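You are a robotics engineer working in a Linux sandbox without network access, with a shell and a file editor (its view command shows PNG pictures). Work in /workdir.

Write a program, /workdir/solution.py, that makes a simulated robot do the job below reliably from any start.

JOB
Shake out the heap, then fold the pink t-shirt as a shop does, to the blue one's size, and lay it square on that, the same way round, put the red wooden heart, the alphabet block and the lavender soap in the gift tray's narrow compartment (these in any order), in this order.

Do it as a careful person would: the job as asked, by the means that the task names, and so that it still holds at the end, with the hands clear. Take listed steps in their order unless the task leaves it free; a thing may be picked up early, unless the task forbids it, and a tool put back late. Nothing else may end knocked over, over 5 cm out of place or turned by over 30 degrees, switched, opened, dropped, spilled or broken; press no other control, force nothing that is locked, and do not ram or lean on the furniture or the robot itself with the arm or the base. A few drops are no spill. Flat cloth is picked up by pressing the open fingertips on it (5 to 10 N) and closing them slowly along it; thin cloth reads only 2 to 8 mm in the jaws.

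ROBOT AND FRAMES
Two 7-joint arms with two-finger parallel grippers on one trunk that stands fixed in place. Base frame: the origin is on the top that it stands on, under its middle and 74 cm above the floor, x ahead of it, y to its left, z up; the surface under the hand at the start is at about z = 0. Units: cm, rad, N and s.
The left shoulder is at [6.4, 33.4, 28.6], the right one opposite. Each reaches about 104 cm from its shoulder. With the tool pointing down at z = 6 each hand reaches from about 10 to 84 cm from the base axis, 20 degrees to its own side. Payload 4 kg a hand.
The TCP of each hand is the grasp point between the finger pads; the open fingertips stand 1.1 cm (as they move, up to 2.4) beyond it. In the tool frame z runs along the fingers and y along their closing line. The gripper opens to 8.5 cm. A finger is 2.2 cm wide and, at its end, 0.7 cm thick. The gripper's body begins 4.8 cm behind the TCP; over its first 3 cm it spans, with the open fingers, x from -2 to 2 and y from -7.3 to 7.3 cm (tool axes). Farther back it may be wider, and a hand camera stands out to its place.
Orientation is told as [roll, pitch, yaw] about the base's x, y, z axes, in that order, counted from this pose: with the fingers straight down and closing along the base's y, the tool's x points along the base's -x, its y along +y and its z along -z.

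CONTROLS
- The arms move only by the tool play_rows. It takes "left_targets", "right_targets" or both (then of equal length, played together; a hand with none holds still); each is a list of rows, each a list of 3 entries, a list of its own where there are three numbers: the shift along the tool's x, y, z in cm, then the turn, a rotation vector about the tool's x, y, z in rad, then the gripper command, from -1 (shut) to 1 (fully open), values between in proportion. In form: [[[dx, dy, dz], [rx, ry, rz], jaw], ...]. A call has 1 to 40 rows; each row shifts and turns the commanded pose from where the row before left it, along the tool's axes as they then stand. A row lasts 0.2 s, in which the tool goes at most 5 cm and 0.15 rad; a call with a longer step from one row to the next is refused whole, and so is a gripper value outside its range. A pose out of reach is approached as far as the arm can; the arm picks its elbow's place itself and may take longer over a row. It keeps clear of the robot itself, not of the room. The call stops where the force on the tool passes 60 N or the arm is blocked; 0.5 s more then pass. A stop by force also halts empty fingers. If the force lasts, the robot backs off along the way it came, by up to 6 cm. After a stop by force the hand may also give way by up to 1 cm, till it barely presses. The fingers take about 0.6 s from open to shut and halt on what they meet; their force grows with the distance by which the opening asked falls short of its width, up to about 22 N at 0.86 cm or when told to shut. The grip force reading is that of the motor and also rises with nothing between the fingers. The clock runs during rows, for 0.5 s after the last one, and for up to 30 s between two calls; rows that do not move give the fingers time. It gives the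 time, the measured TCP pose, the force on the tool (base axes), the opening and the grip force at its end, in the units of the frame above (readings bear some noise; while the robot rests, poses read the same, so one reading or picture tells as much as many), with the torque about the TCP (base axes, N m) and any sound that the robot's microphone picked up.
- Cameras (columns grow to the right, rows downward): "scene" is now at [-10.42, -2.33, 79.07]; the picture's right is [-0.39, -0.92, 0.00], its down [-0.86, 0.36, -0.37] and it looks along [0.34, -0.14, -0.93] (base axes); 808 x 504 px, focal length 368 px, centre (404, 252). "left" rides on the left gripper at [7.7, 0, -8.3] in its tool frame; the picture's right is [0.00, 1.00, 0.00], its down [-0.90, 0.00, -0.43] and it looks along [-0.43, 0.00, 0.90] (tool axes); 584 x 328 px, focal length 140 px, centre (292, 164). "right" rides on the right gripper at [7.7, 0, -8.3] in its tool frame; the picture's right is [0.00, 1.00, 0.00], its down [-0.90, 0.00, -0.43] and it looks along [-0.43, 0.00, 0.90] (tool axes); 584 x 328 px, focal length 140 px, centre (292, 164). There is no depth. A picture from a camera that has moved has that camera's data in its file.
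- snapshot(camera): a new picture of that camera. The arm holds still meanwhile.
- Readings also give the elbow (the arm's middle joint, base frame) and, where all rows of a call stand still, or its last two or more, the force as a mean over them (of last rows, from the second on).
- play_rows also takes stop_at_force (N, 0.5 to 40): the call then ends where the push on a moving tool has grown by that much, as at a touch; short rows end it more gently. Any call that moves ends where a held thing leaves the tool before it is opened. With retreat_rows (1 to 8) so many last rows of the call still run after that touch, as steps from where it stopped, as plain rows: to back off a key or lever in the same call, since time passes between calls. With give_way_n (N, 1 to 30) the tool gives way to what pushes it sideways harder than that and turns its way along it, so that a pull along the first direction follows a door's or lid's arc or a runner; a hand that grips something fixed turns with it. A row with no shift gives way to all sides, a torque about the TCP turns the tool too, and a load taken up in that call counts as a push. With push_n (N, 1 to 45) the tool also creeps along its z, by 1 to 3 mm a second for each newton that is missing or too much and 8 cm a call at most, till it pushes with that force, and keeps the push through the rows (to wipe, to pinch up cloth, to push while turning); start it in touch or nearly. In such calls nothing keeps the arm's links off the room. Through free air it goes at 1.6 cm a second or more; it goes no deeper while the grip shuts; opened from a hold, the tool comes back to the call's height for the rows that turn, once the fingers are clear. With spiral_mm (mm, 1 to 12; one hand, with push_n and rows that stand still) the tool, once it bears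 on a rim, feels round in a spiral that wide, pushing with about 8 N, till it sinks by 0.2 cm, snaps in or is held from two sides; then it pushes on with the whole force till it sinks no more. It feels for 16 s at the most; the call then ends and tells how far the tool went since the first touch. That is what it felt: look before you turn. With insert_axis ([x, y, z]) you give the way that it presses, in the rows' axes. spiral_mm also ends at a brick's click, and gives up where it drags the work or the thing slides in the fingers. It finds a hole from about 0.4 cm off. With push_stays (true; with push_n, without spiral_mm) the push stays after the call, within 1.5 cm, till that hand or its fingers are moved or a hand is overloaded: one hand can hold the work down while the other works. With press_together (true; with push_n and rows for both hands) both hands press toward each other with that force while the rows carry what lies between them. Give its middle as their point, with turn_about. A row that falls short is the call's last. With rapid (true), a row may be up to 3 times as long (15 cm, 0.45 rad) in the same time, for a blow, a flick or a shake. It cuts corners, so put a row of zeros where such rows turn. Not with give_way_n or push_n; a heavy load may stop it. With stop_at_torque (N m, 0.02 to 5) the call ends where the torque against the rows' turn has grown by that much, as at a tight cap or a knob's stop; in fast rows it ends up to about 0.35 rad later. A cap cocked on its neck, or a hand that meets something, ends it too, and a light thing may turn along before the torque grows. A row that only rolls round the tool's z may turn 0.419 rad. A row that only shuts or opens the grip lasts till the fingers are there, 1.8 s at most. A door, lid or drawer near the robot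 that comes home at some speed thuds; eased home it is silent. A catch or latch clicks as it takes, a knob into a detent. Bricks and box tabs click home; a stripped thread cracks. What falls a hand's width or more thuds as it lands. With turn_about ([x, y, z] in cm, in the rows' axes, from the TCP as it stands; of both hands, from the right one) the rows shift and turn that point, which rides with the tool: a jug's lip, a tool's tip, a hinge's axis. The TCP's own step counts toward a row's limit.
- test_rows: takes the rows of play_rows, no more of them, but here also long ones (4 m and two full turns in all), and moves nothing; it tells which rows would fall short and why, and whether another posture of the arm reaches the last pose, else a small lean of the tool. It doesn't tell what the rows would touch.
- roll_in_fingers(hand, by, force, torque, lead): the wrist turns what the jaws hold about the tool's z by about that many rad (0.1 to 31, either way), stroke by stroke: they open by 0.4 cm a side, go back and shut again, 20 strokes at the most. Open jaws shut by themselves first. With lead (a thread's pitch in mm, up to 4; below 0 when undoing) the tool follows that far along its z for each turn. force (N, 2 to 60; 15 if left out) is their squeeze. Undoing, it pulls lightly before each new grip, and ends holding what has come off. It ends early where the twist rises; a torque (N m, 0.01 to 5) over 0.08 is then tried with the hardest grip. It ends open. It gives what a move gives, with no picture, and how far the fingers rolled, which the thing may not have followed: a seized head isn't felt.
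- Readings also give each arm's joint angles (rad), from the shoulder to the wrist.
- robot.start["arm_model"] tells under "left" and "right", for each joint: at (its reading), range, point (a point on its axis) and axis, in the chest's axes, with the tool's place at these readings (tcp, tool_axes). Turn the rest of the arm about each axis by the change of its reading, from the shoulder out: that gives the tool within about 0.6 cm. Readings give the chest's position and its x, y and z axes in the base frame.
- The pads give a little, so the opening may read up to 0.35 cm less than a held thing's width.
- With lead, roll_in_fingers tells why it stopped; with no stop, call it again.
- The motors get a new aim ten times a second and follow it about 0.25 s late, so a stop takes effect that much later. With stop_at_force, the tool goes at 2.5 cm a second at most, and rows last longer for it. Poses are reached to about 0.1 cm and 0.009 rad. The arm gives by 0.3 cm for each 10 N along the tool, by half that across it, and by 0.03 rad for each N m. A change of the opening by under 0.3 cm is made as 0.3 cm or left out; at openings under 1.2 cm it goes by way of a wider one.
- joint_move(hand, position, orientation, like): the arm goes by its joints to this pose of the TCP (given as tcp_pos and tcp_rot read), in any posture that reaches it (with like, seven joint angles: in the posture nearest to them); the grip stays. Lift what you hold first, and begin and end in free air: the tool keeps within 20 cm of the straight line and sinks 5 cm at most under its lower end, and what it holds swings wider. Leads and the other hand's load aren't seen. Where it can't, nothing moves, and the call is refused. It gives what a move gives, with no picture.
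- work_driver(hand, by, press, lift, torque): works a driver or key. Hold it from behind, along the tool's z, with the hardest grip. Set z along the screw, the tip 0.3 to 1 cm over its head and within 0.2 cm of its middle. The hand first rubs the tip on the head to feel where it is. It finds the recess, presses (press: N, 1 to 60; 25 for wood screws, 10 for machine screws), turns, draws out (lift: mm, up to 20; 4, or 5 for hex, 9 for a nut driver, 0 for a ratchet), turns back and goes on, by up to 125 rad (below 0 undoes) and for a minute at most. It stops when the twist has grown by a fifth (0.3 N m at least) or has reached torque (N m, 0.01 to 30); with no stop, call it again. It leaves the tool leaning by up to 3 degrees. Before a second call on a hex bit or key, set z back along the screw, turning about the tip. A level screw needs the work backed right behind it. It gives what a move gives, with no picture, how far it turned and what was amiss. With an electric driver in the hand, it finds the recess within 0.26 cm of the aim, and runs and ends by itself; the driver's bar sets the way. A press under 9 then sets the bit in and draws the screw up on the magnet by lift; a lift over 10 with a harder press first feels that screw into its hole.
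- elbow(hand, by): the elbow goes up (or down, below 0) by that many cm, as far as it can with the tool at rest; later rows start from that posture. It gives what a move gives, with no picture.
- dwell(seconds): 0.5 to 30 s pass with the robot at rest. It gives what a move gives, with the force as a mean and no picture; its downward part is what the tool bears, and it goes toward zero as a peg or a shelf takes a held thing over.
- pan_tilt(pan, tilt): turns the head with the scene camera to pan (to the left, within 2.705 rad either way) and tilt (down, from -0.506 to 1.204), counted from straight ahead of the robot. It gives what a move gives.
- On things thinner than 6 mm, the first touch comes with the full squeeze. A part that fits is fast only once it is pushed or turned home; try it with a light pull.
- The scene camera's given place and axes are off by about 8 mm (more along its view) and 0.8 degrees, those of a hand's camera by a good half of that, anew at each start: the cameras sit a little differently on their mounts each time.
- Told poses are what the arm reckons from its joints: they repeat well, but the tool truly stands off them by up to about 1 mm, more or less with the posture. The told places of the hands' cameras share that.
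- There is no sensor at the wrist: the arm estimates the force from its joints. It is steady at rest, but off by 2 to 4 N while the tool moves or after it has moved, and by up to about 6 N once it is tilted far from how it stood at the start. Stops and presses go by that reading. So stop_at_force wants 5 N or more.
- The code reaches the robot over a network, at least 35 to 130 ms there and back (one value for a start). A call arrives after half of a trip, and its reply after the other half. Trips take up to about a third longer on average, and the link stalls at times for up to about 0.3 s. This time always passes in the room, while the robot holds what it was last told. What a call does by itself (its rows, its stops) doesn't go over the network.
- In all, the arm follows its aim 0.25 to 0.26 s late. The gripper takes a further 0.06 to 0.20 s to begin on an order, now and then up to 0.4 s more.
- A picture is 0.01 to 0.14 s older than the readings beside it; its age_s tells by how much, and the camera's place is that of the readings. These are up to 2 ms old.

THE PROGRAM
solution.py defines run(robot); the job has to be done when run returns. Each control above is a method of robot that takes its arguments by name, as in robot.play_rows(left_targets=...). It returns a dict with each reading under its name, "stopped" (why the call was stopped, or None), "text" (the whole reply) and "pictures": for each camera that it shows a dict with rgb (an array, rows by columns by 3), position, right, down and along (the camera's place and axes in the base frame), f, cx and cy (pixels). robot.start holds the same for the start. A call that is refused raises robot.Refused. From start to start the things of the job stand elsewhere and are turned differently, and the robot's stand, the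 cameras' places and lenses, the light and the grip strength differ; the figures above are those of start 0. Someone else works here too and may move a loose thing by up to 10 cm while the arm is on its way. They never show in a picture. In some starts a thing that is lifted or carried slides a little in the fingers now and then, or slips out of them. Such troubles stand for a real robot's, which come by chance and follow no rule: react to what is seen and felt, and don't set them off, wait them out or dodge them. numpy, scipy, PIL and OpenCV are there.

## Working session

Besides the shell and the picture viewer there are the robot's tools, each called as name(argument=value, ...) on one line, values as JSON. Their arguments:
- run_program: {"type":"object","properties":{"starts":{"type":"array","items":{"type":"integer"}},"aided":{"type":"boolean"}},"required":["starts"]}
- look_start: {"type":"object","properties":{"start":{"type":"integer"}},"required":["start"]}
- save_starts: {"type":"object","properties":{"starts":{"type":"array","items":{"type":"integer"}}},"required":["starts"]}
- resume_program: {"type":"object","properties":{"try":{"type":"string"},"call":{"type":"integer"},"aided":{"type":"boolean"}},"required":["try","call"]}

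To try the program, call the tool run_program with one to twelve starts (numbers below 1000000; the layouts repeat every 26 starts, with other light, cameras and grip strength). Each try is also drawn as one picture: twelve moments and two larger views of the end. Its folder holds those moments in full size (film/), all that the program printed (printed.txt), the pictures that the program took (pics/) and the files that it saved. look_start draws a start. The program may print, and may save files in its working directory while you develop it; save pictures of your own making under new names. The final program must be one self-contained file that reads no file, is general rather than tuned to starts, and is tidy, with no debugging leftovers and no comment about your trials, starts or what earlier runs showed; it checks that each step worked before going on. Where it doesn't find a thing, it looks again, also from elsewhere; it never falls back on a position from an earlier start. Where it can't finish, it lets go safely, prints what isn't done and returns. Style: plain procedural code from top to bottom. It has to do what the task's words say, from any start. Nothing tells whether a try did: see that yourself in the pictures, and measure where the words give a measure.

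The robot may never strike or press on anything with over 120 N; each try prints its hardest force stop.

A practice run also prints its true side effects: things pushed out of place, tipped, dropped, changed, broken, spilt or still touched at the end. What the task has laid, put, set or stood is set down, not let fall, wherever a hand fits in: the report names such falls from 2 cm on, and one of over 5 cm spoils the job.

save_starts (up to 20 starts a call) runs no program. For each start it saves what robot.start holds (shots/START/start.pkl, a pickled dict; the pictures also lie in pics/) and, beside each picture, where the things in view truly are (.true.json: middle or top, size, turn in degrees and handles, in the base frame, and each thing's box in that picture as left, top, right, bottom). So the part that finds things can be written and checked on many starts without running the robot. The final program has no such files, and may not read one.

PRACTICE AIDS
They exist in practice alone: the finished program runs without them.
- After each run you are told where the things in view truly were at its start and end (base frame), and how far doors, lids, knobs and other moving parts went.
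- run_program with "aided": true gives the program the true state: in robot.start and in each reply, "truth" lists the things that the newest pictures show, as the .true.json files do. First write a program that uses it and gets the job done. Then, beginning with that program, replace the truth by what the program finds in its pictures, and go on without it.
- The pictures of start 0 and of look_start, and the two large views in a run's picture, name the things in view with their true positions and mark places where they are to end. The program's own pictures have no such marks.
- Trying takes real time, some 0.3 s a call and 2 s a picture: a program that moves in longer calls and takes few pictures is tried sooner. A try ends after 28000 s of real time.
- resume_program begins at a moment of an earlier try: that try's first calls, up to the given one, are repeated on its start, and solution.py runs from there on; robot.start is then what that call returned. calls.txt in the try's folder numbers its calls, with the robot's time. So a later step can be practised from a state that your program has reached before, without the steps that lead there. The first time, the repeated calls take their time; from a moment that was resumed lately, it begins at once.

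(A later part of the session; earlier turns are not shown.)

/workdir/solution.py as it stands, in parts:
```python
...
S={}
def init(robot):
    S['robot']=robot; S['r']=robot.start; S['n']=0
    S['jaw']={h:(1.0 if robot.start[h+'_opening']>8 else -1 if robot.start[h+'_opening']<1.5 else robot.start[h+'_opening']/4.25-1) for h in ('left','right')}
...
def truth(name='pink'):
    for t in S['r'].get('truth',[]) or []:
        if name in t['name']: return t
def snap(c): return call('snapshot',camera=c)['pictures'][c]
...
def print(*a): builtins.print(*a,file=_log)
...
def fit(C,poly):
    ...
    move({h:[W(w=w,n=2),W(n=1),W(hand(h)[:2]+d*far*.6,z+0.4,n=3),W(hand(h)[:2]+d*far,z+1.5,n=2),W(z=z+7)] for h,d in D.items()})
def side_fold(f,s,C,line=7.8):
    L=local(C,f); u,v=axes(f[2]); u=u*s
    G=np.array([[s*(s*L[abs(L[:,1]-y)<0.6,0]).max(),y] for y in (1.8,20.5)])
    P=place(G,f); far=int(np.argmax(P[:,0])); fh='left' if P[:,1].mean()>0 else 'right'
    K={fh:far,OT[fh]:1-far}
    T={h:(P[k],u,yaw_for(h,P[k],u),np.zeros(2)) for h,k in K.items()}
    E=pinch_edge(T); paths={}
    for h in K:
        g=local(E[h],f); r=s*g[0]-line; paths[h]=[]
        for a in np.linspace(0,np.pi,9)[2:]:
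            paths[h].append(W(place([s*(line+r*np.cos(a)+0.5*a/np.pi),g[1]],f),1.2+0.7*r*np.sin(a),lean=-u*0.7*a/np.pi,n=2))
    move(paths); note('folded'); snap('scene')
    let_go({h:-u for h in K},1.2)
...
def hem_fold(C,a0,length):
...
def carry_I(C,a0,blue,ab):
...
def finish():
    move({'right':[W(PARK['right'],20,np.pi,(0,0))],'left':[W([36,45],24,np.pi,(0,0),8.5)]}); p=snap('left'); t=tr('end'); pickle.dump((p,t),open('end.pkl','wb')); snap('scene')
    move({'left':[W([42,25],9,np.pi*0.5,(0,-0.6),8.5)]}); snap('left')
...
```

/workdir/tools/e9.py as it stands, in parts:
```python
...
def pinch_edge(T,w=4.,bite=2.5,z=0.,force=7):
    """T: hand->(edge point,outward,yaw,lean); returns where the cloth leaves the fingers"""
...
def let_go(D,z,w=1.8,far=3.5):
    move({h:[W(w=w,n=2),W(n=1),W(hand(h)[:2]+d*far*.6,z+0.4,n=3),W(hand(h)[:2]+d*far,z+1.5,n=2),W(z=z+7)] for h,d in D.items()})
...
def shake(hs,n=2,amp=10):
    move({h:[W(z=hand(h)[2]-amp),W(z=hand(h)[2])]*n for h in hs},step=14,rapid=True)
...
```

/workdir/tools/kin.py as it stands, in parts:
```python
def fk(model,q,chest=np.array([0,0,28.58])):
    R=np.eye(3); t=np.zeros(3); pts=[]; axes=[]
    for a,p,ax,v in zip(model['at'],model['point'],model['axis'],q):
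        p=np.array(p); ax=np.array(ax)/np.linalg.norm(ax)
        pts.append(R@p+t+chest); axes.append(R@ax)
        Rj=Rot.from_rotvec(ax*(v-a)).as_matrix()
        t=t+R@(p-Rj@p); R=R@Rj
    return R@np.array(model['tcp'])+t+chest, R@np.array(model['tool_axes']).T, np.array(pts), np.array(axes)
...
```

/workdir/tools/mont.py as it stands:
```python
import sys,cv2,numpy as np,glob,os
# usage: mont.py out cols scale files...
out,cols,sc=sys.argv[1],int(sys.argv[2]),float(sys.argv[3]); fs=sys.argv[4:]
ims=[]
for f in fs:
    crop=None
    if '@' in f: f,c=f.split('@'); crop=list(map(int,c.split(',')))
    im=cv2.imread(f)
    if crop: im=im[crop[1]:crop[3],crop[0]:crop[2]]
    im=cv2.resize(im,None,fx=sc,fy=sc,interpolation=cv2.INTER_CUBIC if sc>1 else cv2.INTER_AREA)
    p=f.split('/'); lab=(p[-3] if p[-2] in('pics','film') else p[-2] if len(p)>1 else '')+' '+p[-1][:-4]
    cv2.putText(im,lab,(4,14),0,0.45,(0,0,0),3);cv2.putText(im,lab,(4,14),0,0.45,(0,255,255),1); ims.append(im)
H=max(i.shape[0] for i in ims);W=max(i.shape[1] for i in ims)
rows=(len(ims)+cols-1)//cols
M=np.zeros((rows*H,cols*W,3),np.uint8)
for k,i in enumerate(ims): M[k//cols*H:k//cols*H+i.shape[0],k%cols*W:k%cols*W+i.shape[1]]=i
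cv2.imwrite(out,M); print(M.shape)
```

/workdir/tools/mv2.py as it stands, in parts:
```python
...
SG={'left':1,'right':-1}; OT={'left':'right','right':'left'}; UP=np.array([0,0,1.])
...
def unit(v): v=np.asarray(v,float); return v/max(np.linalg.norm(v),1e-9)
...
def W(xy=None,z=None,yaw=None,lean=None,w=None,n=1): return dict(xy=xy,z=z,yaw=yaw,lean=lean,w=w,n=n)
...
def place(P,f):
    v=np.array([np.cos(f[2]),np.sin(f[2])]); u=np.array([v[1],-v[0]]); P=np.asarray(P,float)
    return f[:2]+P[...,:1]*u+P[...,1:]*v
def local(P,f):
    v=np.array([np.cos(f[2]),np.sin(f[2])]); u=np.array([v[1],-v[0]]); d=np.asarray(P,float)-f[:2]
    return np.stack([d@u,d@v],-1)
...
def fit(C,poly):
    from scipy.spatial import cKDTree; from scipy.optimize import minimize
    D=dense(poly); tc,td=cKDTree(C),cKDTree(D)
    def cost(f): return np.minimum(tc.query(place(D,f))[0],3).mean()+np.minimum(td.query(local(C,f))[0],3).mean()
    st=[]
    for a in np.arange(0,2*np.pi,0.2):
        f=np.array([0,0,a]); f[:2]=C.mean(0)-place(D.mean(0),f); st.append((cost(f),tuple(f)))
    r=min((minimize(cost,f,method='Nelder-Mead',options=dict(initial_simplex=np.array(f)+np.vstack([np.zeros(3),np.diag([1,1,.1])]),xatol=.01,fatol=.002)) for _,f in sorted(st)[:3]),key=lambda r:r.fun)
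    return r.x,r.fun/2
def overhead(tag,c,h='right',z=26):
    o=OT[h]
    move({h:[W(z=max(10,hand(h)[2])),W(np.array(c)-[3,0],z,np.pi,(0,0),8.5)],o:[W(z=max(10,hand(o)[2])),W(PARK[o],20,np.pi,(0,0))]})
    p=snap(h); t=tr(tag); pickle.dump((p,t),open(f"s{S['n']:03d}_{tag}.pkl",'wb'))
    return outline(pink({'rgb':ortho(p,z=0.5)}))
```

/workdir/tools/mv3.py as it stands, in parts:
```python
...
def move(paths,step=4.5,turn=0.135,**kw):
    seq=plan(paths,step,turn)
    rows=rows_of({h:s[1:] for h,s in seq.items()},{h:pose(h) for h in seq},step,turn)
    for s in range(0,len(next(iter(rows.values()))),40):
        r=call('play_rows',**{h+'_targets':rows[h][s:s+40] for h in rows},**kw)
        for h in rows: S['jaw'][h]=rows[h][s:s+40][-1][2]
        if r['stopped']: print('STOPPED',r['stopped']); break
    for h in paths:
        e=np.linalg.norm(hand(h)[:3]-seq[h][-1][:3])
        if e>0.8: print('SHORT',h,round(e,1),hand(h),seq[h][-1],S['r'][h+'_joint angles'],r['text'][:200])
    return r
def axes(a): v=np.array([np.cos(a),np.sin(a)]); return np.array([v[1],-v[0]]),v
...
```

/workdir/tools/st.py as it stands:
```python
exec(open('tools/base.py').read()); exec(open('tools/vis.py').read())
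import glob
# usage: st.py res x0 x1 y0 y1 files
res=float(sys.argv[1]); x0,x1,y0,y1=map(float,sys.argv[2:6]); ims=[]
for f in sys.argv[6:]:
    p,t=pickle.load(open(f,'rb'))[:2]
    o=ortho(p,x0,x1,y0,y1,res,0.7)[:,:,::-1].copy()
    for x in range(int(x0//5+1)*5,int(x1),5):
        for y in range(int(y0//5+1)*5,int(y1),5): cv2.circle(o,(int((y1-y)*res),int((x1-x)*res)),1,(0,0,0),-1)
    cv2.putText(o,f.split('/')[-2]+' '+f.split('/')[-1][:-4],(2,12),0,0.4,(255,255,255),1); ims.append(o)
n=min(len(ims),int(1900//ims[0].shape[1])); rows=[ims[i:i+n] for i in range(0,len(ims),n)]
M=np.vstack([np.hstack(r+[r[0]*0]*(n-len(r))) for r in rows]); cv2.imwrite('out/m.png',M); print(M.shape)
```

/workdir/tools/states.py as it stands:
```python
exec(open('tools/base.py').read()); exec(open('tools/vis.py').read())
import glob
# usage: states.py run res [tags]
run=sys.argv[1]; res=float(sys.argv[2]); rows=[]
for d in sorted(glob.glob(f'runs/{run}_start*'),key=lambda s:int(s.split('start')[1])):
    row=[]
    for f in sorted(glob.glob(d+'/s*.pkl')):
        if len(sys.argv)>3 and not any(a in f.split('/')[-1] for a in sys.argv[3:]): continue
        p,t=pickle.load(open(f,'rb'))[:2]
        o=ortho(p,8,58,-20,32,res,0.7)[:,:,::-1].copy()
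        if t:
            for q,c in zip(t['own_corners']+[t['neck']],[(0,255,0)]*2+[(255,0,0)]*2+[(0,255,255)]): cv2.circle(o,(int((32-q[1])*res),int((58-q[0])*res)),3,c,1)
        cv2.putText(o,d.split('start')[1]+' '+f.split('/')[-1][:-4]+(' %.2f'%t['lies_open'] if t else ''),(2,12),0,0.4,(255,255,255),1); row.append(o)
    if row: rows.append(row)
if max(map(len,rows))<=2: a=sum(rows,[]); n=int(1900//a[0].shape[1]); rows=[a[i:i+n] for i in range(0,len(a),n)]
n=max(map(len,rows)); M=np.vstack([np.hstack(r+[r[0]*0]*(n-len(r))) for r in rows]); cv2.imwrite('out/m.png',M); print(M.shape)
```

View /workdir/out/m.png

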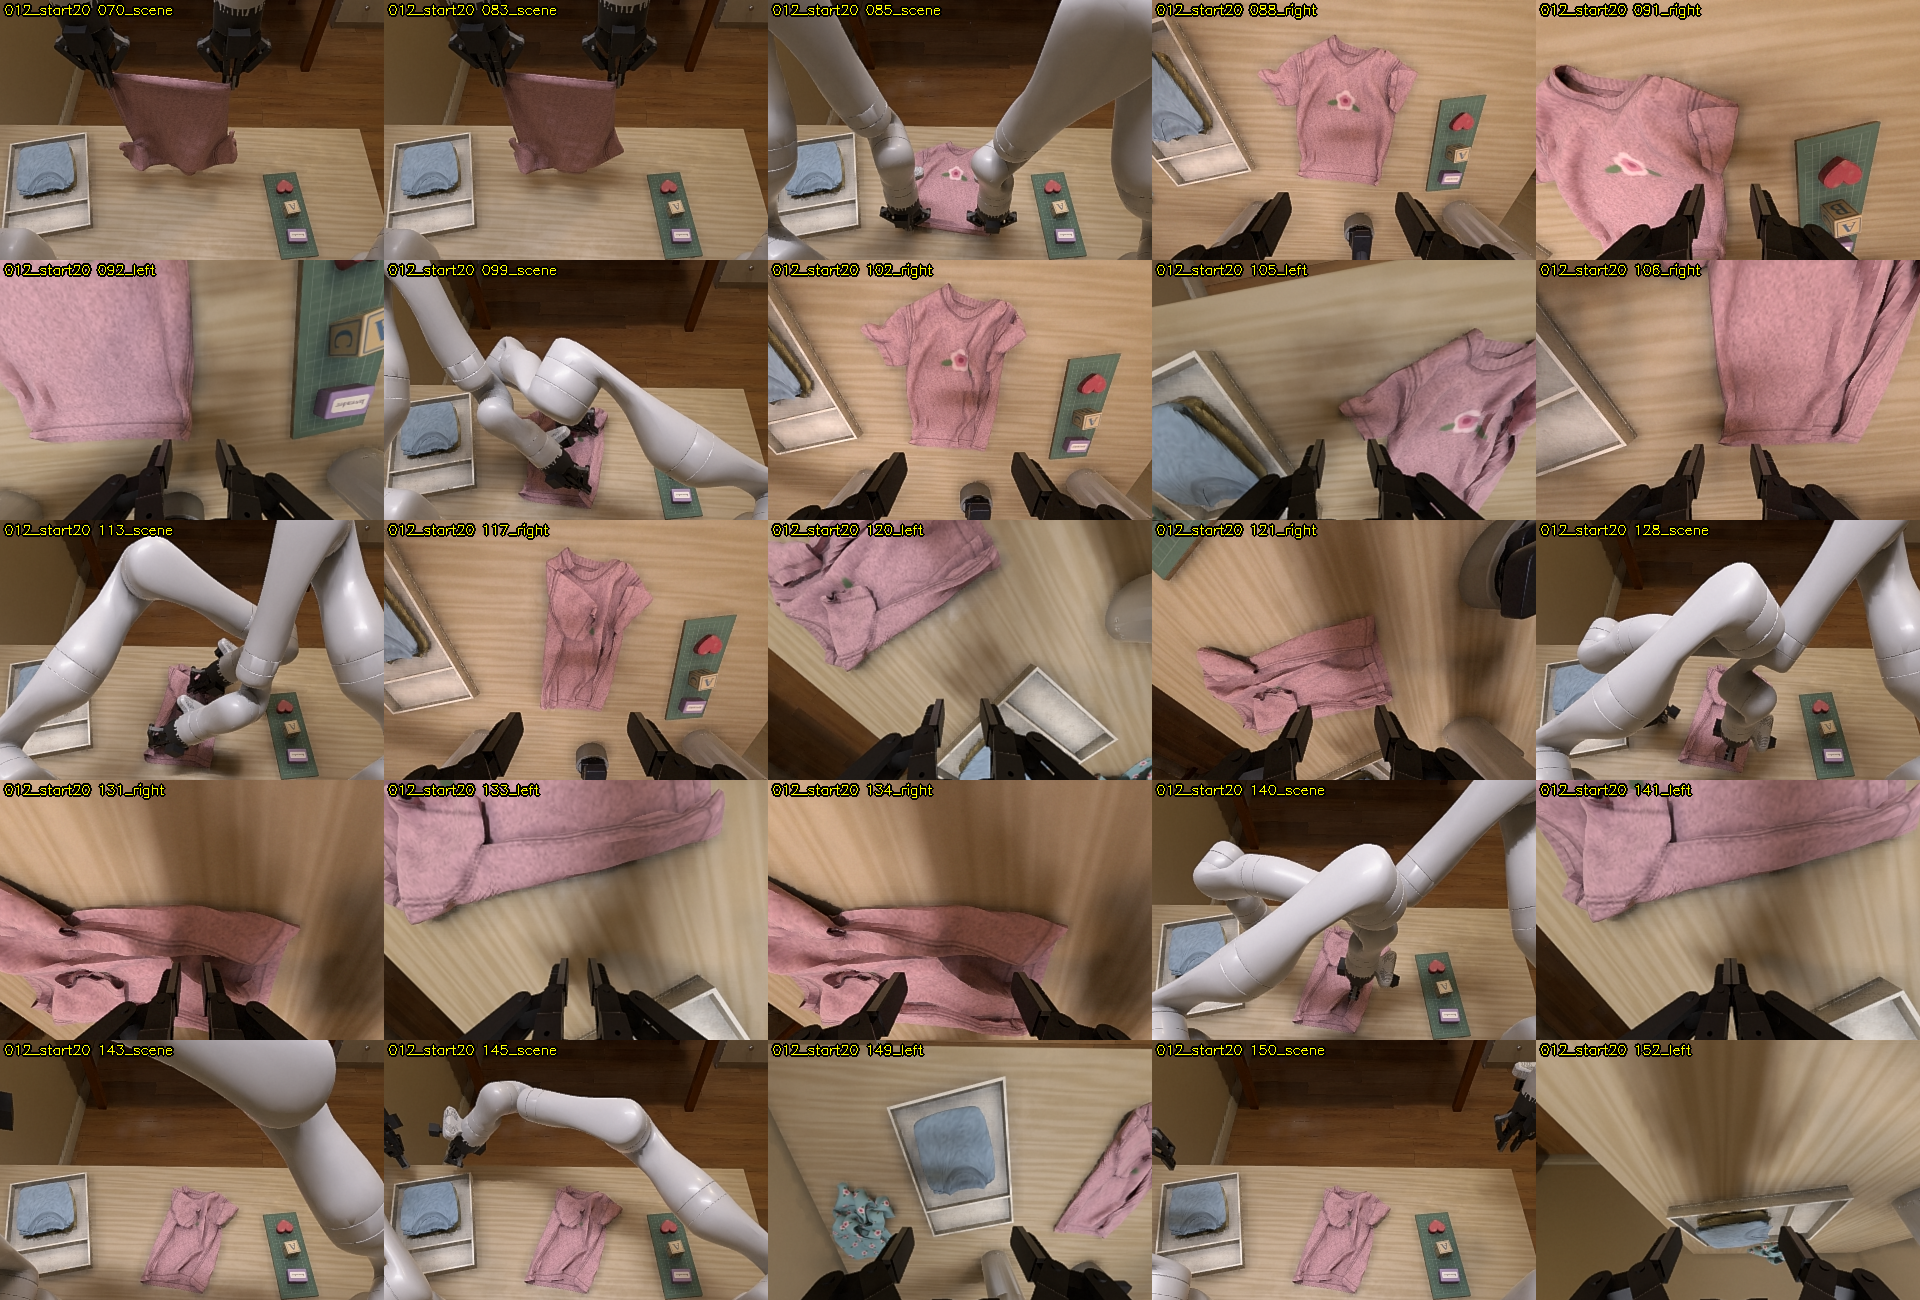

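```bash
cd /workdir; sed -i "s/,r\['text'\]\[:200\])/)/" tools/mv3.py
python - <<'E'
s=open('tools/mv2.py').read()
s=s.replace("    return r.x,r.fun/2","    r.x[2]=(r.x[2]+np.pi)%(2*np.pi)-np.pi\n    return r.x,r.fun/2"); open('tools/mv2.py','w').write(s)
s=open('tools/e9.py').read(); open('tools/fold.py','w').write(s[:s.index('def run')])
E
cat > tools/e10.py <<'E'
def both(x,yc,z,d,**k): return {h:[W([x,yc+SG[h]*d/2],z,**k)] for h in SG}
def spread(yc,d,dmax,x=38):
    move({h:[W(z=13)] for h in SG}); move(both(x,yc,36,d,lean=(0,0)))
    pull=lambda:S['r']['left_contact_force'][1]-S['r']['right_contact_force'][1]
    f0=pull()
    while d<dmax:
        d+=1.2; move(both(x,yc,36,d))
        if pull()-f0<-7: break
    print('span',d,pull()-f0); d-=0.8; move(both(x,yc,36,d)); return d
def score(tag):
    t=truth(); c=np.array(t['own_corners'])[:,:2]; o=c[:2].mean(0); v=unit(np.array(t['neck'][:2])-o); f=np.r_[o,np.arctan2(v[1],v[0])]
    print('SCORE',tag,local(c,f).tolist().__repr__()[:0],local(c,f).ravel(),local(t['neck'][:2],f),t['lies_open'],t['top_z']); return f,c
def relay_hem(f,c,C,yc,sh):
    u,v=axes(f[2]); L=local(C,f); T={}
    for h in SG:
        x=(SG[h]*-local(c[:2],f)[:,0]).max()*-SG[h]+SG[h]*1.4; T[h]=(place([x,L[abs(L[:,0]-x)<0.6,1].min()],f),-v,np.pi+SG[h]*np.pi/2+f[2],np.zeros(2))
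    E=pinch_edge(T); d=spread(yc,18,26)
    if sh: shake(SG)
    snap('scene')
    move({h:[W([x,yc+SG[h]*d/2],z) for x,z in [(53,32),(49,20),(40,10),(30,4),(23.5,0.7)]] for h in SG})
    let_go({h:np.array([-1,0]) for h in SG},0.4)
def relay_shoulder(f,c,C,yc,sh,x0):
    u,v=axes(f[2]); L=local(C,f); T={}
    for h in SG:
        x=-SG[h]*x0; T[h]=(place([x,L[abs(L[:,0]-x)<0.6,1].max()],f),v,np.pi+SG[h]*np.pi/2+f[2],np.zeros(2))
    E=pinch_edge(T); d=spread(yc,2*x0-3,2*x0+4,34)
    if sh: shake(SG)
    snap('scene')
    move({h:[W([x,yc+SG[h]*d/2],z,lean=(l,0)) for x,z,l in [(20,27,0),(23,18,0),(30,10,.1),(39,4,.3),(45,0.8,.6)]] for h in SG})
    let_go({h:np.array([1,0]) for h in SG},0.6)
def run(robot):
    init(robot); t0=time.time(); yc=6
    C=overhead('flat',[36,5]); f,c=score('start')
    for k,(kind,sh,x0) in enumerate([('s',1,11),('s',0,13.5),('h',0,0),('s',0,11),('h',1,0),('s',1,13.5)]):
        if kind=='h': relay_hem(f,c,C,yc,sh)
        else: relay_shoulder(f,c,C,yc,sh,x0)
        C=overhead(f'{kind}{sh}_{x0}',[36,5]); f,c=score((kind,sh,x0))
    print('wall',time.time()-t0)
E
cat tools/{base,vis,mv2,mv3,fold,e10}.py > solution.py; python -c "import solution"; sed -n 62,70p runs/012_start20/calls.txt
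```

```text
62 149.7 s snapshot
63 153.3 s play_rows
64 153.4 s snapshot
65 156.2 s play_rows
66 159.6 s play_rows
67 159.7 s snapshot
68 164.5 s play_rows
69 164.6 s snapshot
70 164.7 s snapshot
```

resume_program(try="012_start20", call=66, aided=true)

```text
start 20: the program ran to its end; ended at 359 s after 123 calls; force stops 0; side effects: none; picture: runs/013_start20/film.png
truly, at the start (base frame, cm): pink baby t-shirt middle [36.3, 6.5, 3.0], its own corners (two of the hem, then the upper outer ends) [[37.8, 3.7, 0.1], [31.5, 1.2, 0.2], [28.6, 3.1, 0.1], [42.5, 11.8, 0.2]], the middle of its top edge [32.7, 5.3, 3.4], 22% lying open; red wooden heart middle [35.6, -23.2, 1.7], turned 96.0 degrees; gift tray's narrow compartment top [24.4, 42.2, 0.5], turned 102.0 degrees; alphabet block middle [27.9, -24.1, 2.6], turned 102.0 degrees; lavender soap middle [20.3, -24.9, 1.9], turned 91.0 degrees; small green board middle [27.9, -24.1, 0.4], turned 96.0 degrees
truly, at the end (base frame, cm): pink baby t-shirt middle [35.6, 7.2, 0.5], its own corners (two of the hem, then the upper outer ends) [[19.6, 17.8, 0.2], [22.2, -4.0, 0.2], [43.7, -12.5, 0.2], [41.0, 24.7, 0.1]], the middle of its top edge [50.7, 7.9, 0.2], 91% lying open; red wooden heart middle [35.6, -23.2, 1.7], turned 96.0 degrees; gift tray's narrow compartment top [24.4, 42.2, 0.5], turned 102.0 degrees; alphabet block middle [27.9, -24.1, 2.6], turned 102.0 degrees; lavender soap middle [20.3, -24.9, 1.9], turned 91.0 degrees; folded blue baby t-shirt middle [40.1, 45.8, 3.5], turned 103.0 degrees; folded yellow baby t-shirt middle [39.6, 45.1, 1.5], turned 102.0 degrees; white gift tray middle [35.9, 44.7, 1.3], turned 102.0 degrees; small green board middle [27.9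, -24.1, 0.4], turned 96.0 degrees
```

```bash
cd /workdir; grep -v "down t\|pinched t\|   T " runs/013_start20/log.txt | cut -c1-200; python tools/st.py 9 12 57 -17 29 runs/013_start20/s*.pkl
```

```text
SCORE start  [-11.1  -0.8  11.1   0.8   8.8  27.8 -18.8  23.1] [-0.  30.5] 0.84 2.8
   edge shift left -0.5
   edge shift right -0.2
[9] lifted t=171.8 l:[46.6 14.   1.1  4.5 -0.   0.   0. ] F[0.4, 0.5, -1.3] o0.28 g21.7 r:[44.4 -8.1  1.1  1.4 -0.   0.   0. ] F[0.4, -0.6, -0.7] o0.32 g22.1
span 26.199999999999996 -5.699999999999999
SCORE ('s', 1, 11)  [-11.8   0.8  11.8  -0.8  11.5  21.6 -19.5  17.6] [-0.  24.1] 0.78 2.8
   edge shift left -0.1
   edge shift right 0.0
[31] lifted t=205.1 l:[43.6 20.5  1.2  4.7  0.  -0.   0. ] F[-0.7, -0.6, -1.3] o0.24 g21.4 r:[43.2 -6.4  1.1  1.5  0.  -0.   0. ] F[0.3, -2.0, 0.2] o0.44 g21.1
span 29.999999999999996 -8.8
SCORE ('s', 0, 13.5)  [-11.3   0.5  11.3  -0.5  12.3  24.7 -20.   19.8] [ 0.  25.6] 0.83 3.8
   edge shift left -1.6
   edge shift right -0.2
[51] lifted t=238.3 l:[24.7 16.7  1.1  4.7  0.1 -0.1  0. ] F[-0.2, 0.6, -0.6] o0.4 g21.5 r:[22.  -3.1  1.2  1.5 -0.  -0.   0. ] F[1.1, -0.8, -0.4] o0.28 g22.3
span 22.799999999999997 -7.8
SCORE ('h', 0, 0)  [-10.9   0.9  10.9  -0.9  19.8  24.5  -9.6  18.3] [-0.  29.6] 0.84 3.3
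   edge shift left -0.5
   edge shift right -0.3
[70] lifted t=264.7 l:[43.1 20.2  1.2  4.8 -0.  -0.   0. ] F[-0.7, -0.3, -1.0] o0.28 g21.7 r:[47.2 -1.5  1.1  1.7 -0.  -0.   0. ] F[-1.3, -1.0, -1.3] o0.32 g21.8
span 24.999999999999996 -11.6
SCORE ('s', 0, 11)  [-10.6   1.3  10.6  -1.3  19.7  20.5 -18.5  17.2] [ 0.  27.1] 0.87 2.6
   edge shift left -1.0
   edge shift right -0.5
[89] lifted t=297.5 l:[24.1 15.4  1.3  4.6  0.1 -0.1  0. ] F[0.5, 0.8, -0.6] o0.4 g22.5 r:[21.3 -2.9  1.2  1.5  0.  -0.   0. ] F[0.5, -0.5, -0.7] o0.48 g21.9
span 21.599999999999998 -15.099999999999998
SCORE ('h', 1, 0)  [-10.7   1.2  10.7  -1.2  16.4  18.4 -12.   18.2] [-0. 27.] 0.8 2.9
   edge shift left -0.4
   edge shift right -0.3
[108] lifted t=332.0 l:[41.7 21.2  1.1  4.7 -0.   0.   0. ] F[1.1, 1.0, -1.8] o0.44 g1.8 r:[43.6 -5.8  1.1  1.6  0.   0.   0. ] F[-0.6, -2.0, 0.1] o0.24 g22.0
span 31.199999999999996 -7.3
SCORE ('s', 1, 13.5)  [-10.9  -0.9  10.9   0.9  20.2  22.1 -17.1  20.7] [ 0.  29.8] 0.91 2.7
wall 513.483128786087
(810, 1656, 3)
```

View /workdir/out/m.png

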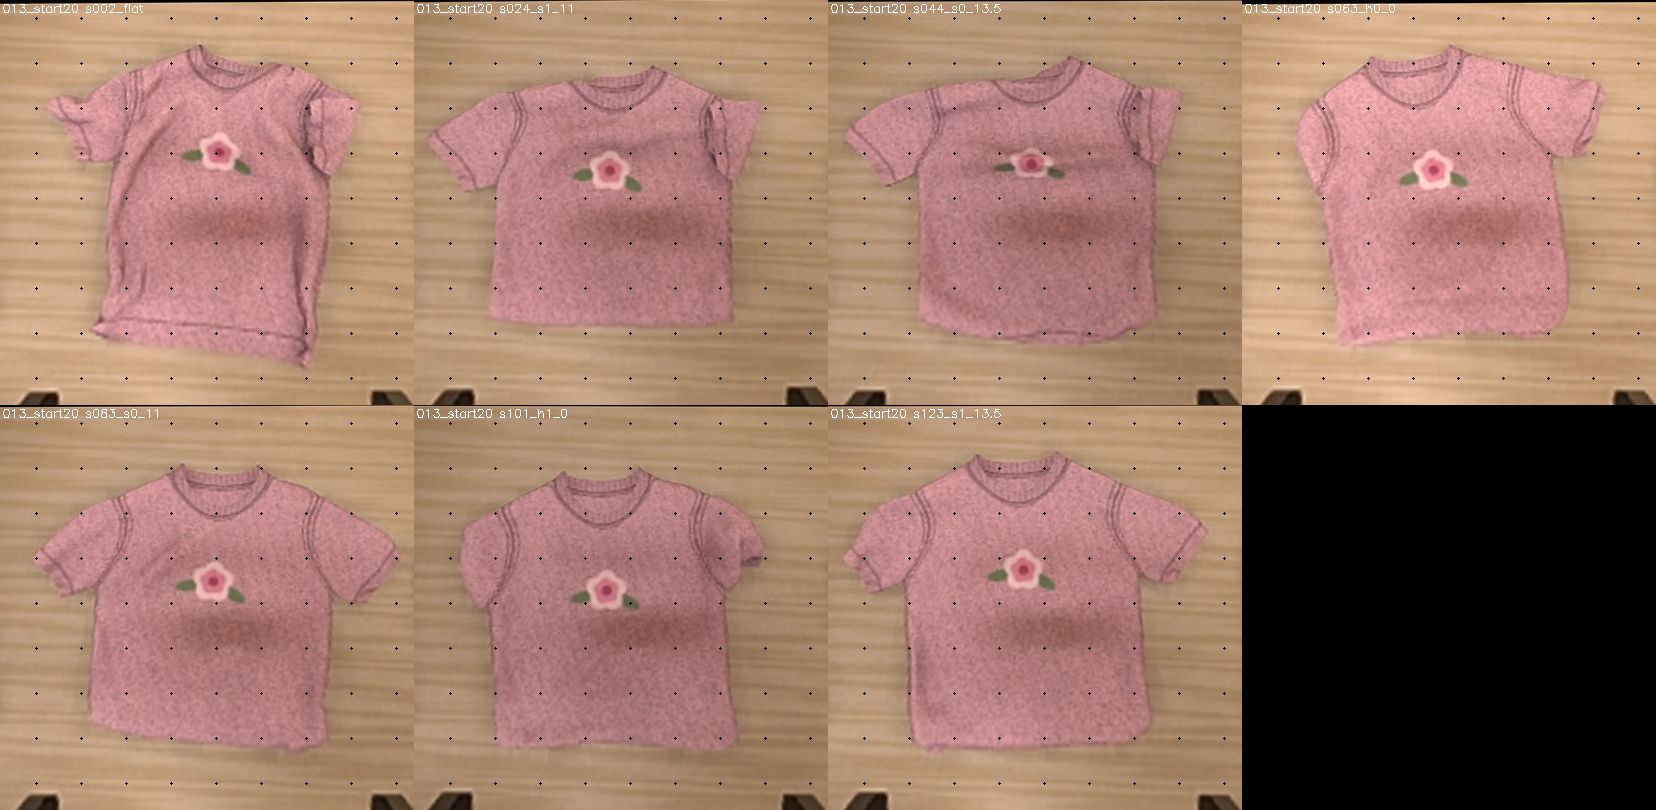

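```bash
cd /workdir
python tools/states.py 007 5 rope3 diag flat; python - <<'E'
import cv2,numpy as np
m=cv2.imread('/workdir/out/m.png'); h=m.shape[0]//2; cv2.imwrite('/workdir/out/m.png',np.hstack([m[:h],m[h:]]))
E
```

```text
(2000, 780, 3)
```

View /workdir/out/m.png

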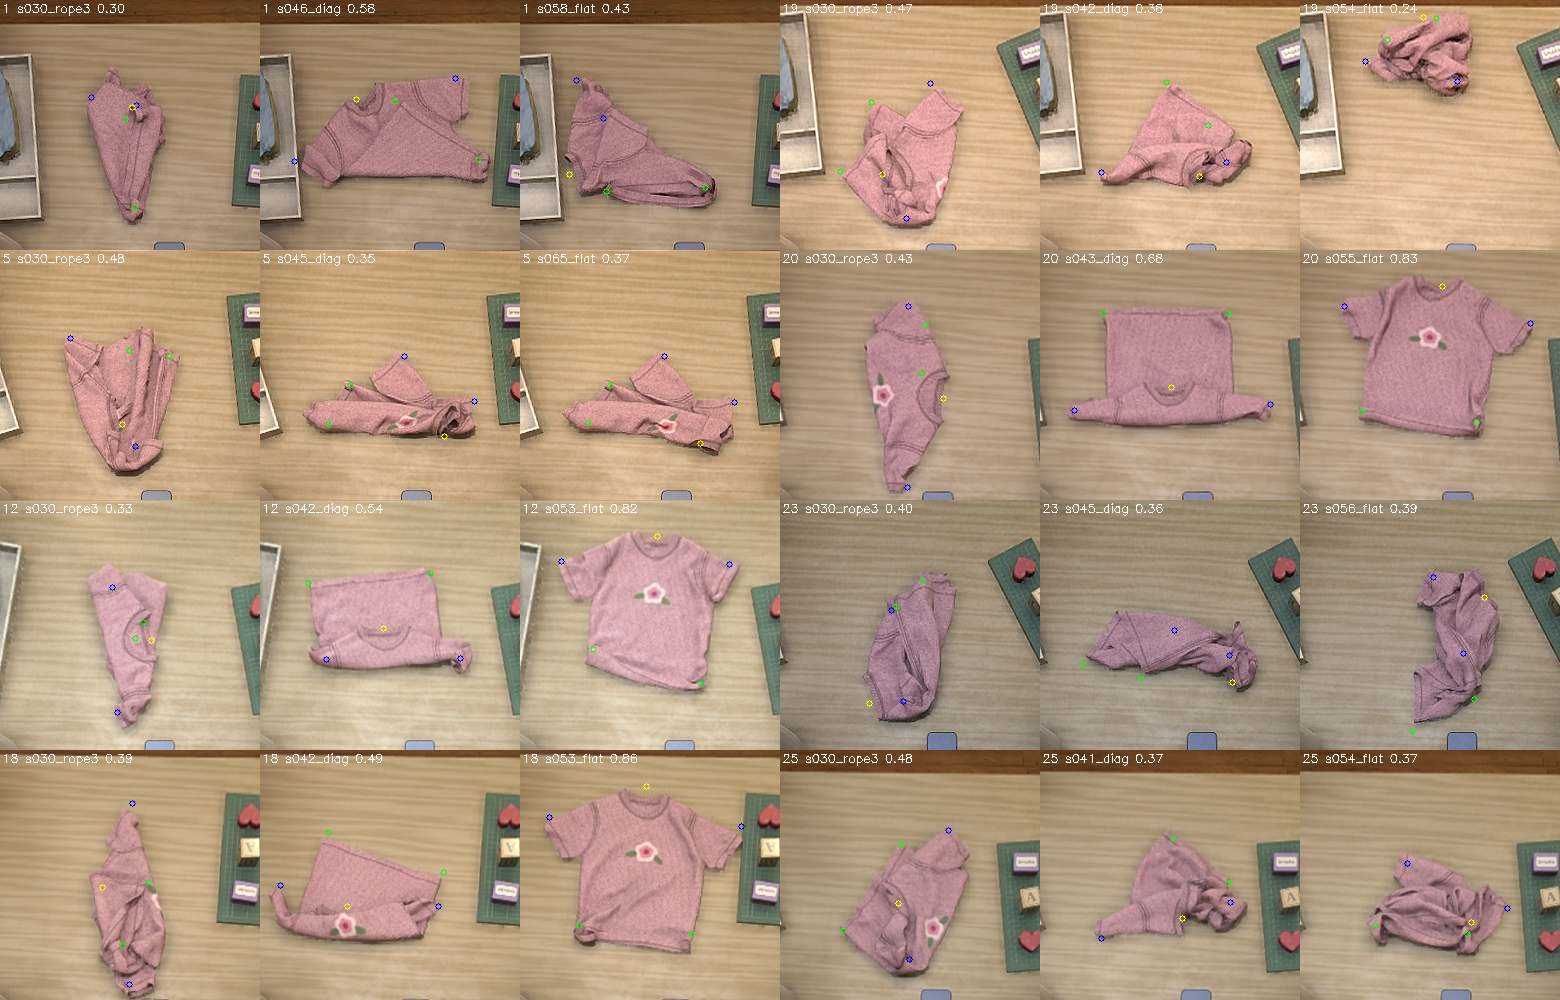

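```bash
cd /workdir; python - <<'E'
s=open('tools/fold.py').read()
s=s.replace("def side_fold(f,s,C,line=7.8)","def side_fold(f,s,C,line=7.0)").replace("line+r*np.cos(a)+0.5*a/np.pi","line+r*np.cos(a)")
s=s.replace("G=np.array([[s*(s*L[abs(L[:,1]-y)<0.6,0]).max(),y] for y in (1.8,20.5)])","tip=L[np.argmax(s*L[:,0])]; y0=L[abs(s*L[:,0]-9.5)<0.6,1].min()+1.8\n    G=np.array([[s*(s*L[abs(L[:,1]-y)<0.6,0]).max(),y] for y in (y0,tip[1]-0.3)]); print(G)")
open('tools/fold.py','w').write(s)
E
cat > tools/e11.py <<'E'
def run(robot):
    init(robot); t0=time.time()
    C=overhead('flat',[36,6]); f,e=fit(C,SHIRT); print(f,e)
    side_fold(f,1,C); C=overhead('f1',[36,6],z=22)
    side_fold(f,-1,C); C=overhead('f2',[36,6],z=22)
    hem_fold(C,f[2],17.5)
    C=overhead('f3',[42,6],z=18)
    carry_I(C,f[2],np.array([40.1,45.8]),np.radians(13)); finish()
    print('wall',time.time()-t0)
E
cat tools/{base,vis,mv2,mv3,fold,e11}.py > solution.py; python -c "import solution"; tail -2 runs/013_start20/calls.txt
```

```text
188 358.3 s play_rows
189 358.4 s snapshot
```

resume_program(try="013_start20", call=188, aided=true)

```text
start 20: the program ran to its end; ended at 438 s after 56 calls; force stops 0; side effects: none; picture: runs/014_start20/film.png
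truly, at the start (base frame, cm): pink baby t-shirt middle [36.3, 6.5, 3.0], its own corners (two of the hem, then the upper outer ends) [[37.8, 3.7, 0.1], [31.5, 1.2, 0.2], [28.6, 3.1, 0.1], [42.5, 11.8, 0.2]], the middle of its top edge [32.7, 5.3, 3.4], 22% lying open; red wooden heart middle [35.6, -23.2, 1.7], turned 96.0 degrees; gift tray's narrow compartment top [24.4, 42.2, 0.5], turned 102.0 degrees; alphabet block middle [27.9, -24.1, 2.6], turned 102.0 degrees; lavender soap middle [20.3, -24.9, 1.9], turned 91.0 degrees; small green board middle [27.9, -24.1, 0.4], turned 96.0 degrees
truly, at the end (base frame, cm): pink baby t-shirt middle [35.1, 9.2, 0.6], its own corners (two of the hem, then the upper outer ends) [[19.7, 17.8, 0.2], [21.2, -2.7, 0.6], [40.5, 10.9, 1.8], [41.0, 24.7, 0.1]], the middle of its top edge [50.6, 7.8, 0.2], 72% lying open; red wooden heart middle [35.6, -23.2, 1.7], turned 96.0 degrees; gift tray's narrow compartment top [24.4, 42.2, 0.5], turned 102.0 degrees; alphabet block middle [27.9, -24.1, 2.6], turned 102.0 degrees; lavender soap middle [20.3, -24.9, 1.9], turned 91.0 degrees; folded blue baby t-shirt middle [40.1, 45.8, 3.5], turned 103.0 degrees; folded yellow baby t-shirt middle [39.6, 45.1, 1.5], turned 102.0 degrees; white gift tray middle [35.9, 44.7, 1.3], turned 102.0 degrees; small green board middle [27.9, -24.1, 0.4], turned 96.0 degrees
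```

```bash
cd /workdir; grep -v "   T " runs/014_start20/log.txt | cut -c1-200 | head -24; python tools/mont.py out/m.png 3 1.0 $(ls runs/014_start20/pics/*.png | head -9 | sed 's/scene.png/scene.png@100,20,684,348/')
```

```text
[20.6  6.   0.1] 0.8178652975794869
[[12.9  0.2]
 [20.2 21.1]]
   edge shift right -0.4
   edge shift left -1.2
[6] down t=364.9 l:[21.6 -5.2  0.2  3.2  0.   0.   4. ] F[0.2, -0.5, 0.6] o4.12 g0.2 r:[ 42.8 -12.    0.2   3.2   0.   -0.    4. ] F[-0.8, 0.1, 0.4] o4.0 g0.0
[7] pinched t=366.9 l:[21.5 -3.4  0.3  3.2 -0.   0.   0. ] F[-1.1, -2.9, 5.4] o0.36 g7.4 r:[ 42.8 -10.1   0.2   3.2  -0.   -0.    0. ] F[-1.1, -2.6, 6.9] o0.32 g6.4
[9] lifted t=373.6 l:[21.4 -3.2  1.1  3.2  0.   0.   0. ] F[-1.2, 0.9, -1.6] o0.32 g21.6 r:[ 42.7 -10.    1.2   3.2  -0.   -0.    0. ] F[-1.6, 0.0, -0.8] o0.36 g2.7
SHORT right 2.8 [41.5  9.8  3.9  3.2 -0.   0.6  0. ] [41.4 10.5  1.2  3.2 -0.   0.7  0. ] [0.902, 1.398, -0.848, 0.525, 1.058, 1.97, -1.216]
[10] folded t=380.7 l:[21.1  1.1  1.6  3.2  0.2  0.5  0. ] F[-0.3, -0.5, -0.8] o0.28 g21.5 r:[41.5  9.8  3.9  3.2 -0.   0.6  0. ] F[0.5, -3.1, -0.9] o0.36 g2.2
SHORT right 5.5 [41.5  9.9  3.8  3.2 -0.   0.6  1.8] [41.2 13.3  8.2  3.2 -0.   0.6  1.8] [0.906, 1.401, -0.848, 0.518, 1.059, 1.97, -1.213]
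SHORT left 7.2 [21.   1.9  1.6  3.2  0.2  0.5  1.8] [20.9  4.6  8.2  3.2  0.2  0.5  1.8] [0.084, 0.836, -0.74, 2.435, 0.016, -0.091, -0.686]
SHORT right 13.7 [40.6  9.5 11.1  3.2 -0.   0.6  8.5] [33.   6.  22.   3.1  0.   0.   8.5] [0.871, 1.234, -0.791, 0.63, 0.922, 1.974, -1.23]
SHORT left 45.8 [21.2  2.2 10.1  3.2  0.2  0.5  1.8] [48.  38.  20.   3.1  0.   0.   1.8] [-0.103, 0.567, -0.955, 2.37, -0.199, 0.244, -0.6]
[[-13.7  11.7]
 [-20.2  19.8]]
SHORT left 27.2 [23.2  4.9  9.8  3.2  0.2  0.4  4. ] [39.1 26.9  8.   3.2  0.   0.   4. ] [-0.138, 0.525, -0.906, 2.347, -0.162, 0.326, -0.581]
SHORT right 12.2 [39.3 11.  10.6  3.2 -0.   0.5  4. ] [31.4 19.9  8.   3.2 -0.   0.   4. ] [0.845, 1.192, -0.822, 0.733, 0.89, 1.88, -1.297]
   edge shift left 2.9
   edge shift right -0.1
SHORT left 30.8 [23.2  5.   9.8  3.2  0.2  0.4  4. ] [38.9 29.8  0.7  3.2  0.2  0.4  4. ] [-0.143, 0.524, -0.908, 2.349, -0.162, 0.326, -0.579]
SHORT right 15.5 [39.3 11.  10.6  3.2 -0.   0.5  4. ] [31.4 19.8  0.7  3.2 -0.   0.5  4. ] [0.845, 1.194, -0.822, 0.733, 0.89, 1.88, -1.297]
[18] down t=388.3 l:[23.2  5.   9.8  3.2  0.2  0.4  4. ] F[-0.4, -0.8, -0.5] o4.0 g0.1 r:[39.3 11.  10.6  3.2 -0.   0.5  4. ] F[0.5, -3.8, 0.8] o4.04 g0.0
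[19] pinched t=390.3 l:[23.2  2.7  9.2  3.2  0.2  0.4  0. ] F[-0.4, 0.7, -1.4] o0.0 g18.0 r:[39.5  8.4  9.6  3.2 -0.   0.5  0. ] F[-0.3, -2.4, 0.6] o0.0 g17.8
(984, 1752, 3)
```

View /workdir/out/m.png

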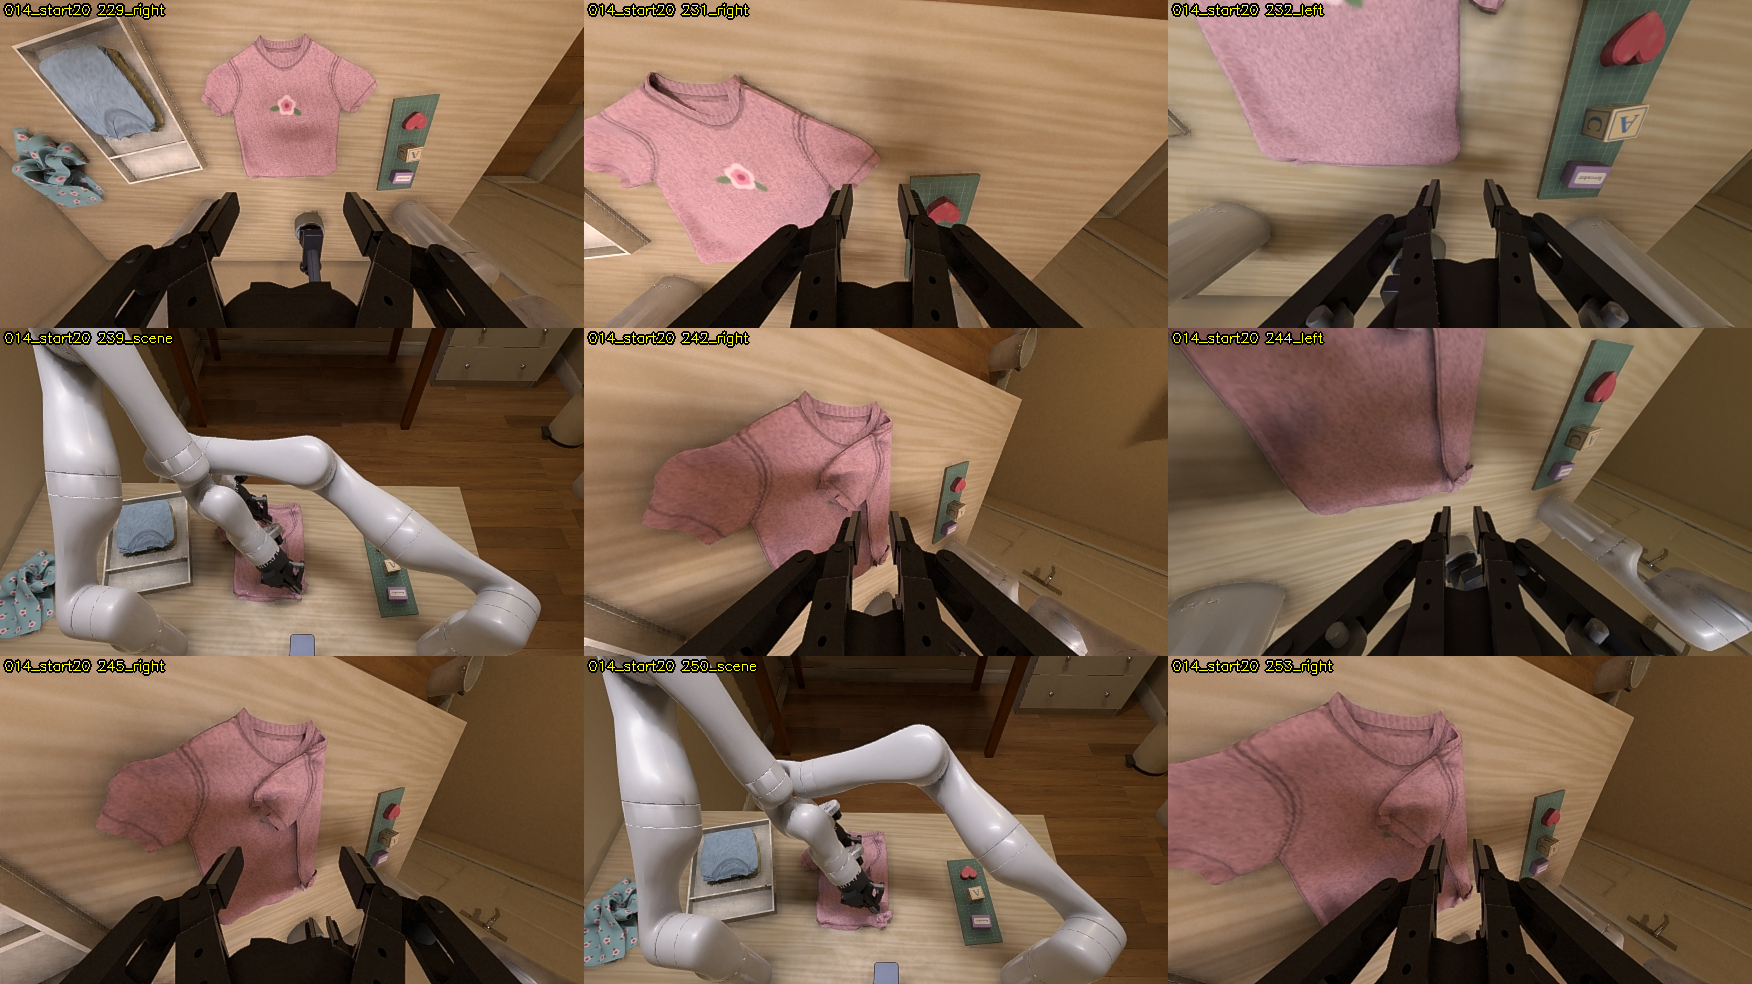

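```bash
cd /workdir; cat > /tmp/a.py <<'E'
exec(open('tools/base.py').read()); exec(open('tools/kin.py').read())
np.set_printoptions(precision=1,suppress=True,linewidth=200)
import re,glob
M=pickle.load(open('shots/20/start.pkl','rb'))['arm_model']
def pts(h,q):
    p,R,P,ax=fk(M[h],q); s=np.array([6,33 if h=='left' else -33,28.6]); w=p-30.95*R[:,2]
    return P,p,R,s,w
def chain(h,q):
    P,p,R,s,w=pts(h,q); K=[P[1],P[3],w,p-5*R[:,2]]
    return np.vstack([np.linspace(a,b,20) for a,b in zip(K,K[1:])]),K
for ql,qr in [([0.084,0.836,-0.74,2.435,0.016,-0.091,-0.686],[0.906,1.401,-0.848,0.518,1.059,1.97,-1.213]),([-0.143,0.524,-0.908,2.349,-0.162,0.326,-0.579],[0.845,1.194,-0.822,0.733,0.89,1.88,-1.297]),([1.175,0.993,1.477,2.414,-1.309,1.203,-3.053],[0.363,0.92,-1.103,2.131,1.312,0.867,2.197])]:
    A,Ka=chain('left',ql);B,Kb=chain('right',qr); D=np.linalg.norm(A[:,None]-B,axis=2); i=np.unravel_index(D.argmin(),D.shape); print(D.min(),np.array(i)/20,np.array(Ka).ravel(),np.array(Kb).ravel())
print(pts('left',[0]*7)[0], M['left']['range'])
sw={'left':[],'right':[]}
for f in glob.glob('runs/007*/log.txt'):
    for l in open(f):
        m=re.match(r'\s+(left|right) .* J (\[.*\])',l)
        if m:
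            h=m[1]; P,p,R,s,w=pts(h,eval(m[2])); a=(w-s)/np.linalg.norm(w-s); e=P[3]-s; e-=a*(e@a); up=np.array([0,0,1])-a*a[2]; up/=np.linalg.norm(up)
            sw[h].append([np.degrees(np.arctan2(np.cross(up,e)@a,up@e)),*w])
for h in sw:
    a=np.array(sw[h]); print(h,np.percentile(a[:,0],[0,5,25,50,75,95,100]))
    for lo,hi in((0,40),(40,60),(60,90)): print('  z',lo,np.percentile(a[(a[:,3]>lo)&(a[:,3]<hi),0],[0,25,50,75,100]))
E
python /tmp/a.py
```

```text
8.322734420398492 [1.8 1.6] [ 6.  33.5 28.6 36.9 31.1 57.1 27.8 17.6 30.2 22.5  5.4  7.9] [  6.4 -33.3  28.6  32.1  -0.9  36.2  40.2  29.1  31.1  41.1  14.2   9.9]
7.719057712657533 [1.9 1.7] [ 5.9 33.5 28.6 26.3 36.7 65.3 29.3 18.9 39.5 24.6  8.  16.5] [  6.4 -33.4  28.6  32.4  -4.4  44.5  38.3  26.2  40.2  39.1  14.3  17.2]
14.158439118418572 [1.1 1.8] [ 6.5 33.2 28.6 20.8  0.6 51.  32.9 25.4 36.  33.6 22.  10.3] [  6.2 -33.5  28.6  37.3 -22.1  54.5  22.8  -1.9  35.3  25.    0.8   9.6]
[[  6.   33.   15.7]
 [  6.   33.5  28.6]
 [  6.   34.2  49.6]
 [  6.   33.5  70.7]
 [  6.   32.9  91.5]
 [  6.   32.9 102.1]
 [  6.   32.9 118.8]] [[-3.05433, 3.05433], [-2.19911, 2.19911], [-3.05433, 3.05433], [0.03491, 2.53073], [-3.05433, 3.05433], [-2.04204, 2.04204], [-3.05433, 3.05433]]
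left [-94.1 -59.6  -4.2  -1.7  -1.3  -1.1   1.5]
  z 0 [-94.1 -14.6  -6.4  -4.7  -1.3]
  z 40 [-65.7  -1.8  -1.5  -1.1   0. ]
  z 60 [-61.8  -6.6  -1.8  -1.5   1.5]
right [-44.5 -27.   -0.2   1.6   5.3   9.1  12.3]
  z 0 [-44.5  -0.3   1.9   4.8   8.6]
  z 40 [-43.5   1.    1.5   1.6   2.6]
  z 60 [-27.2   0.2   1.9   6.7  12.3]
```

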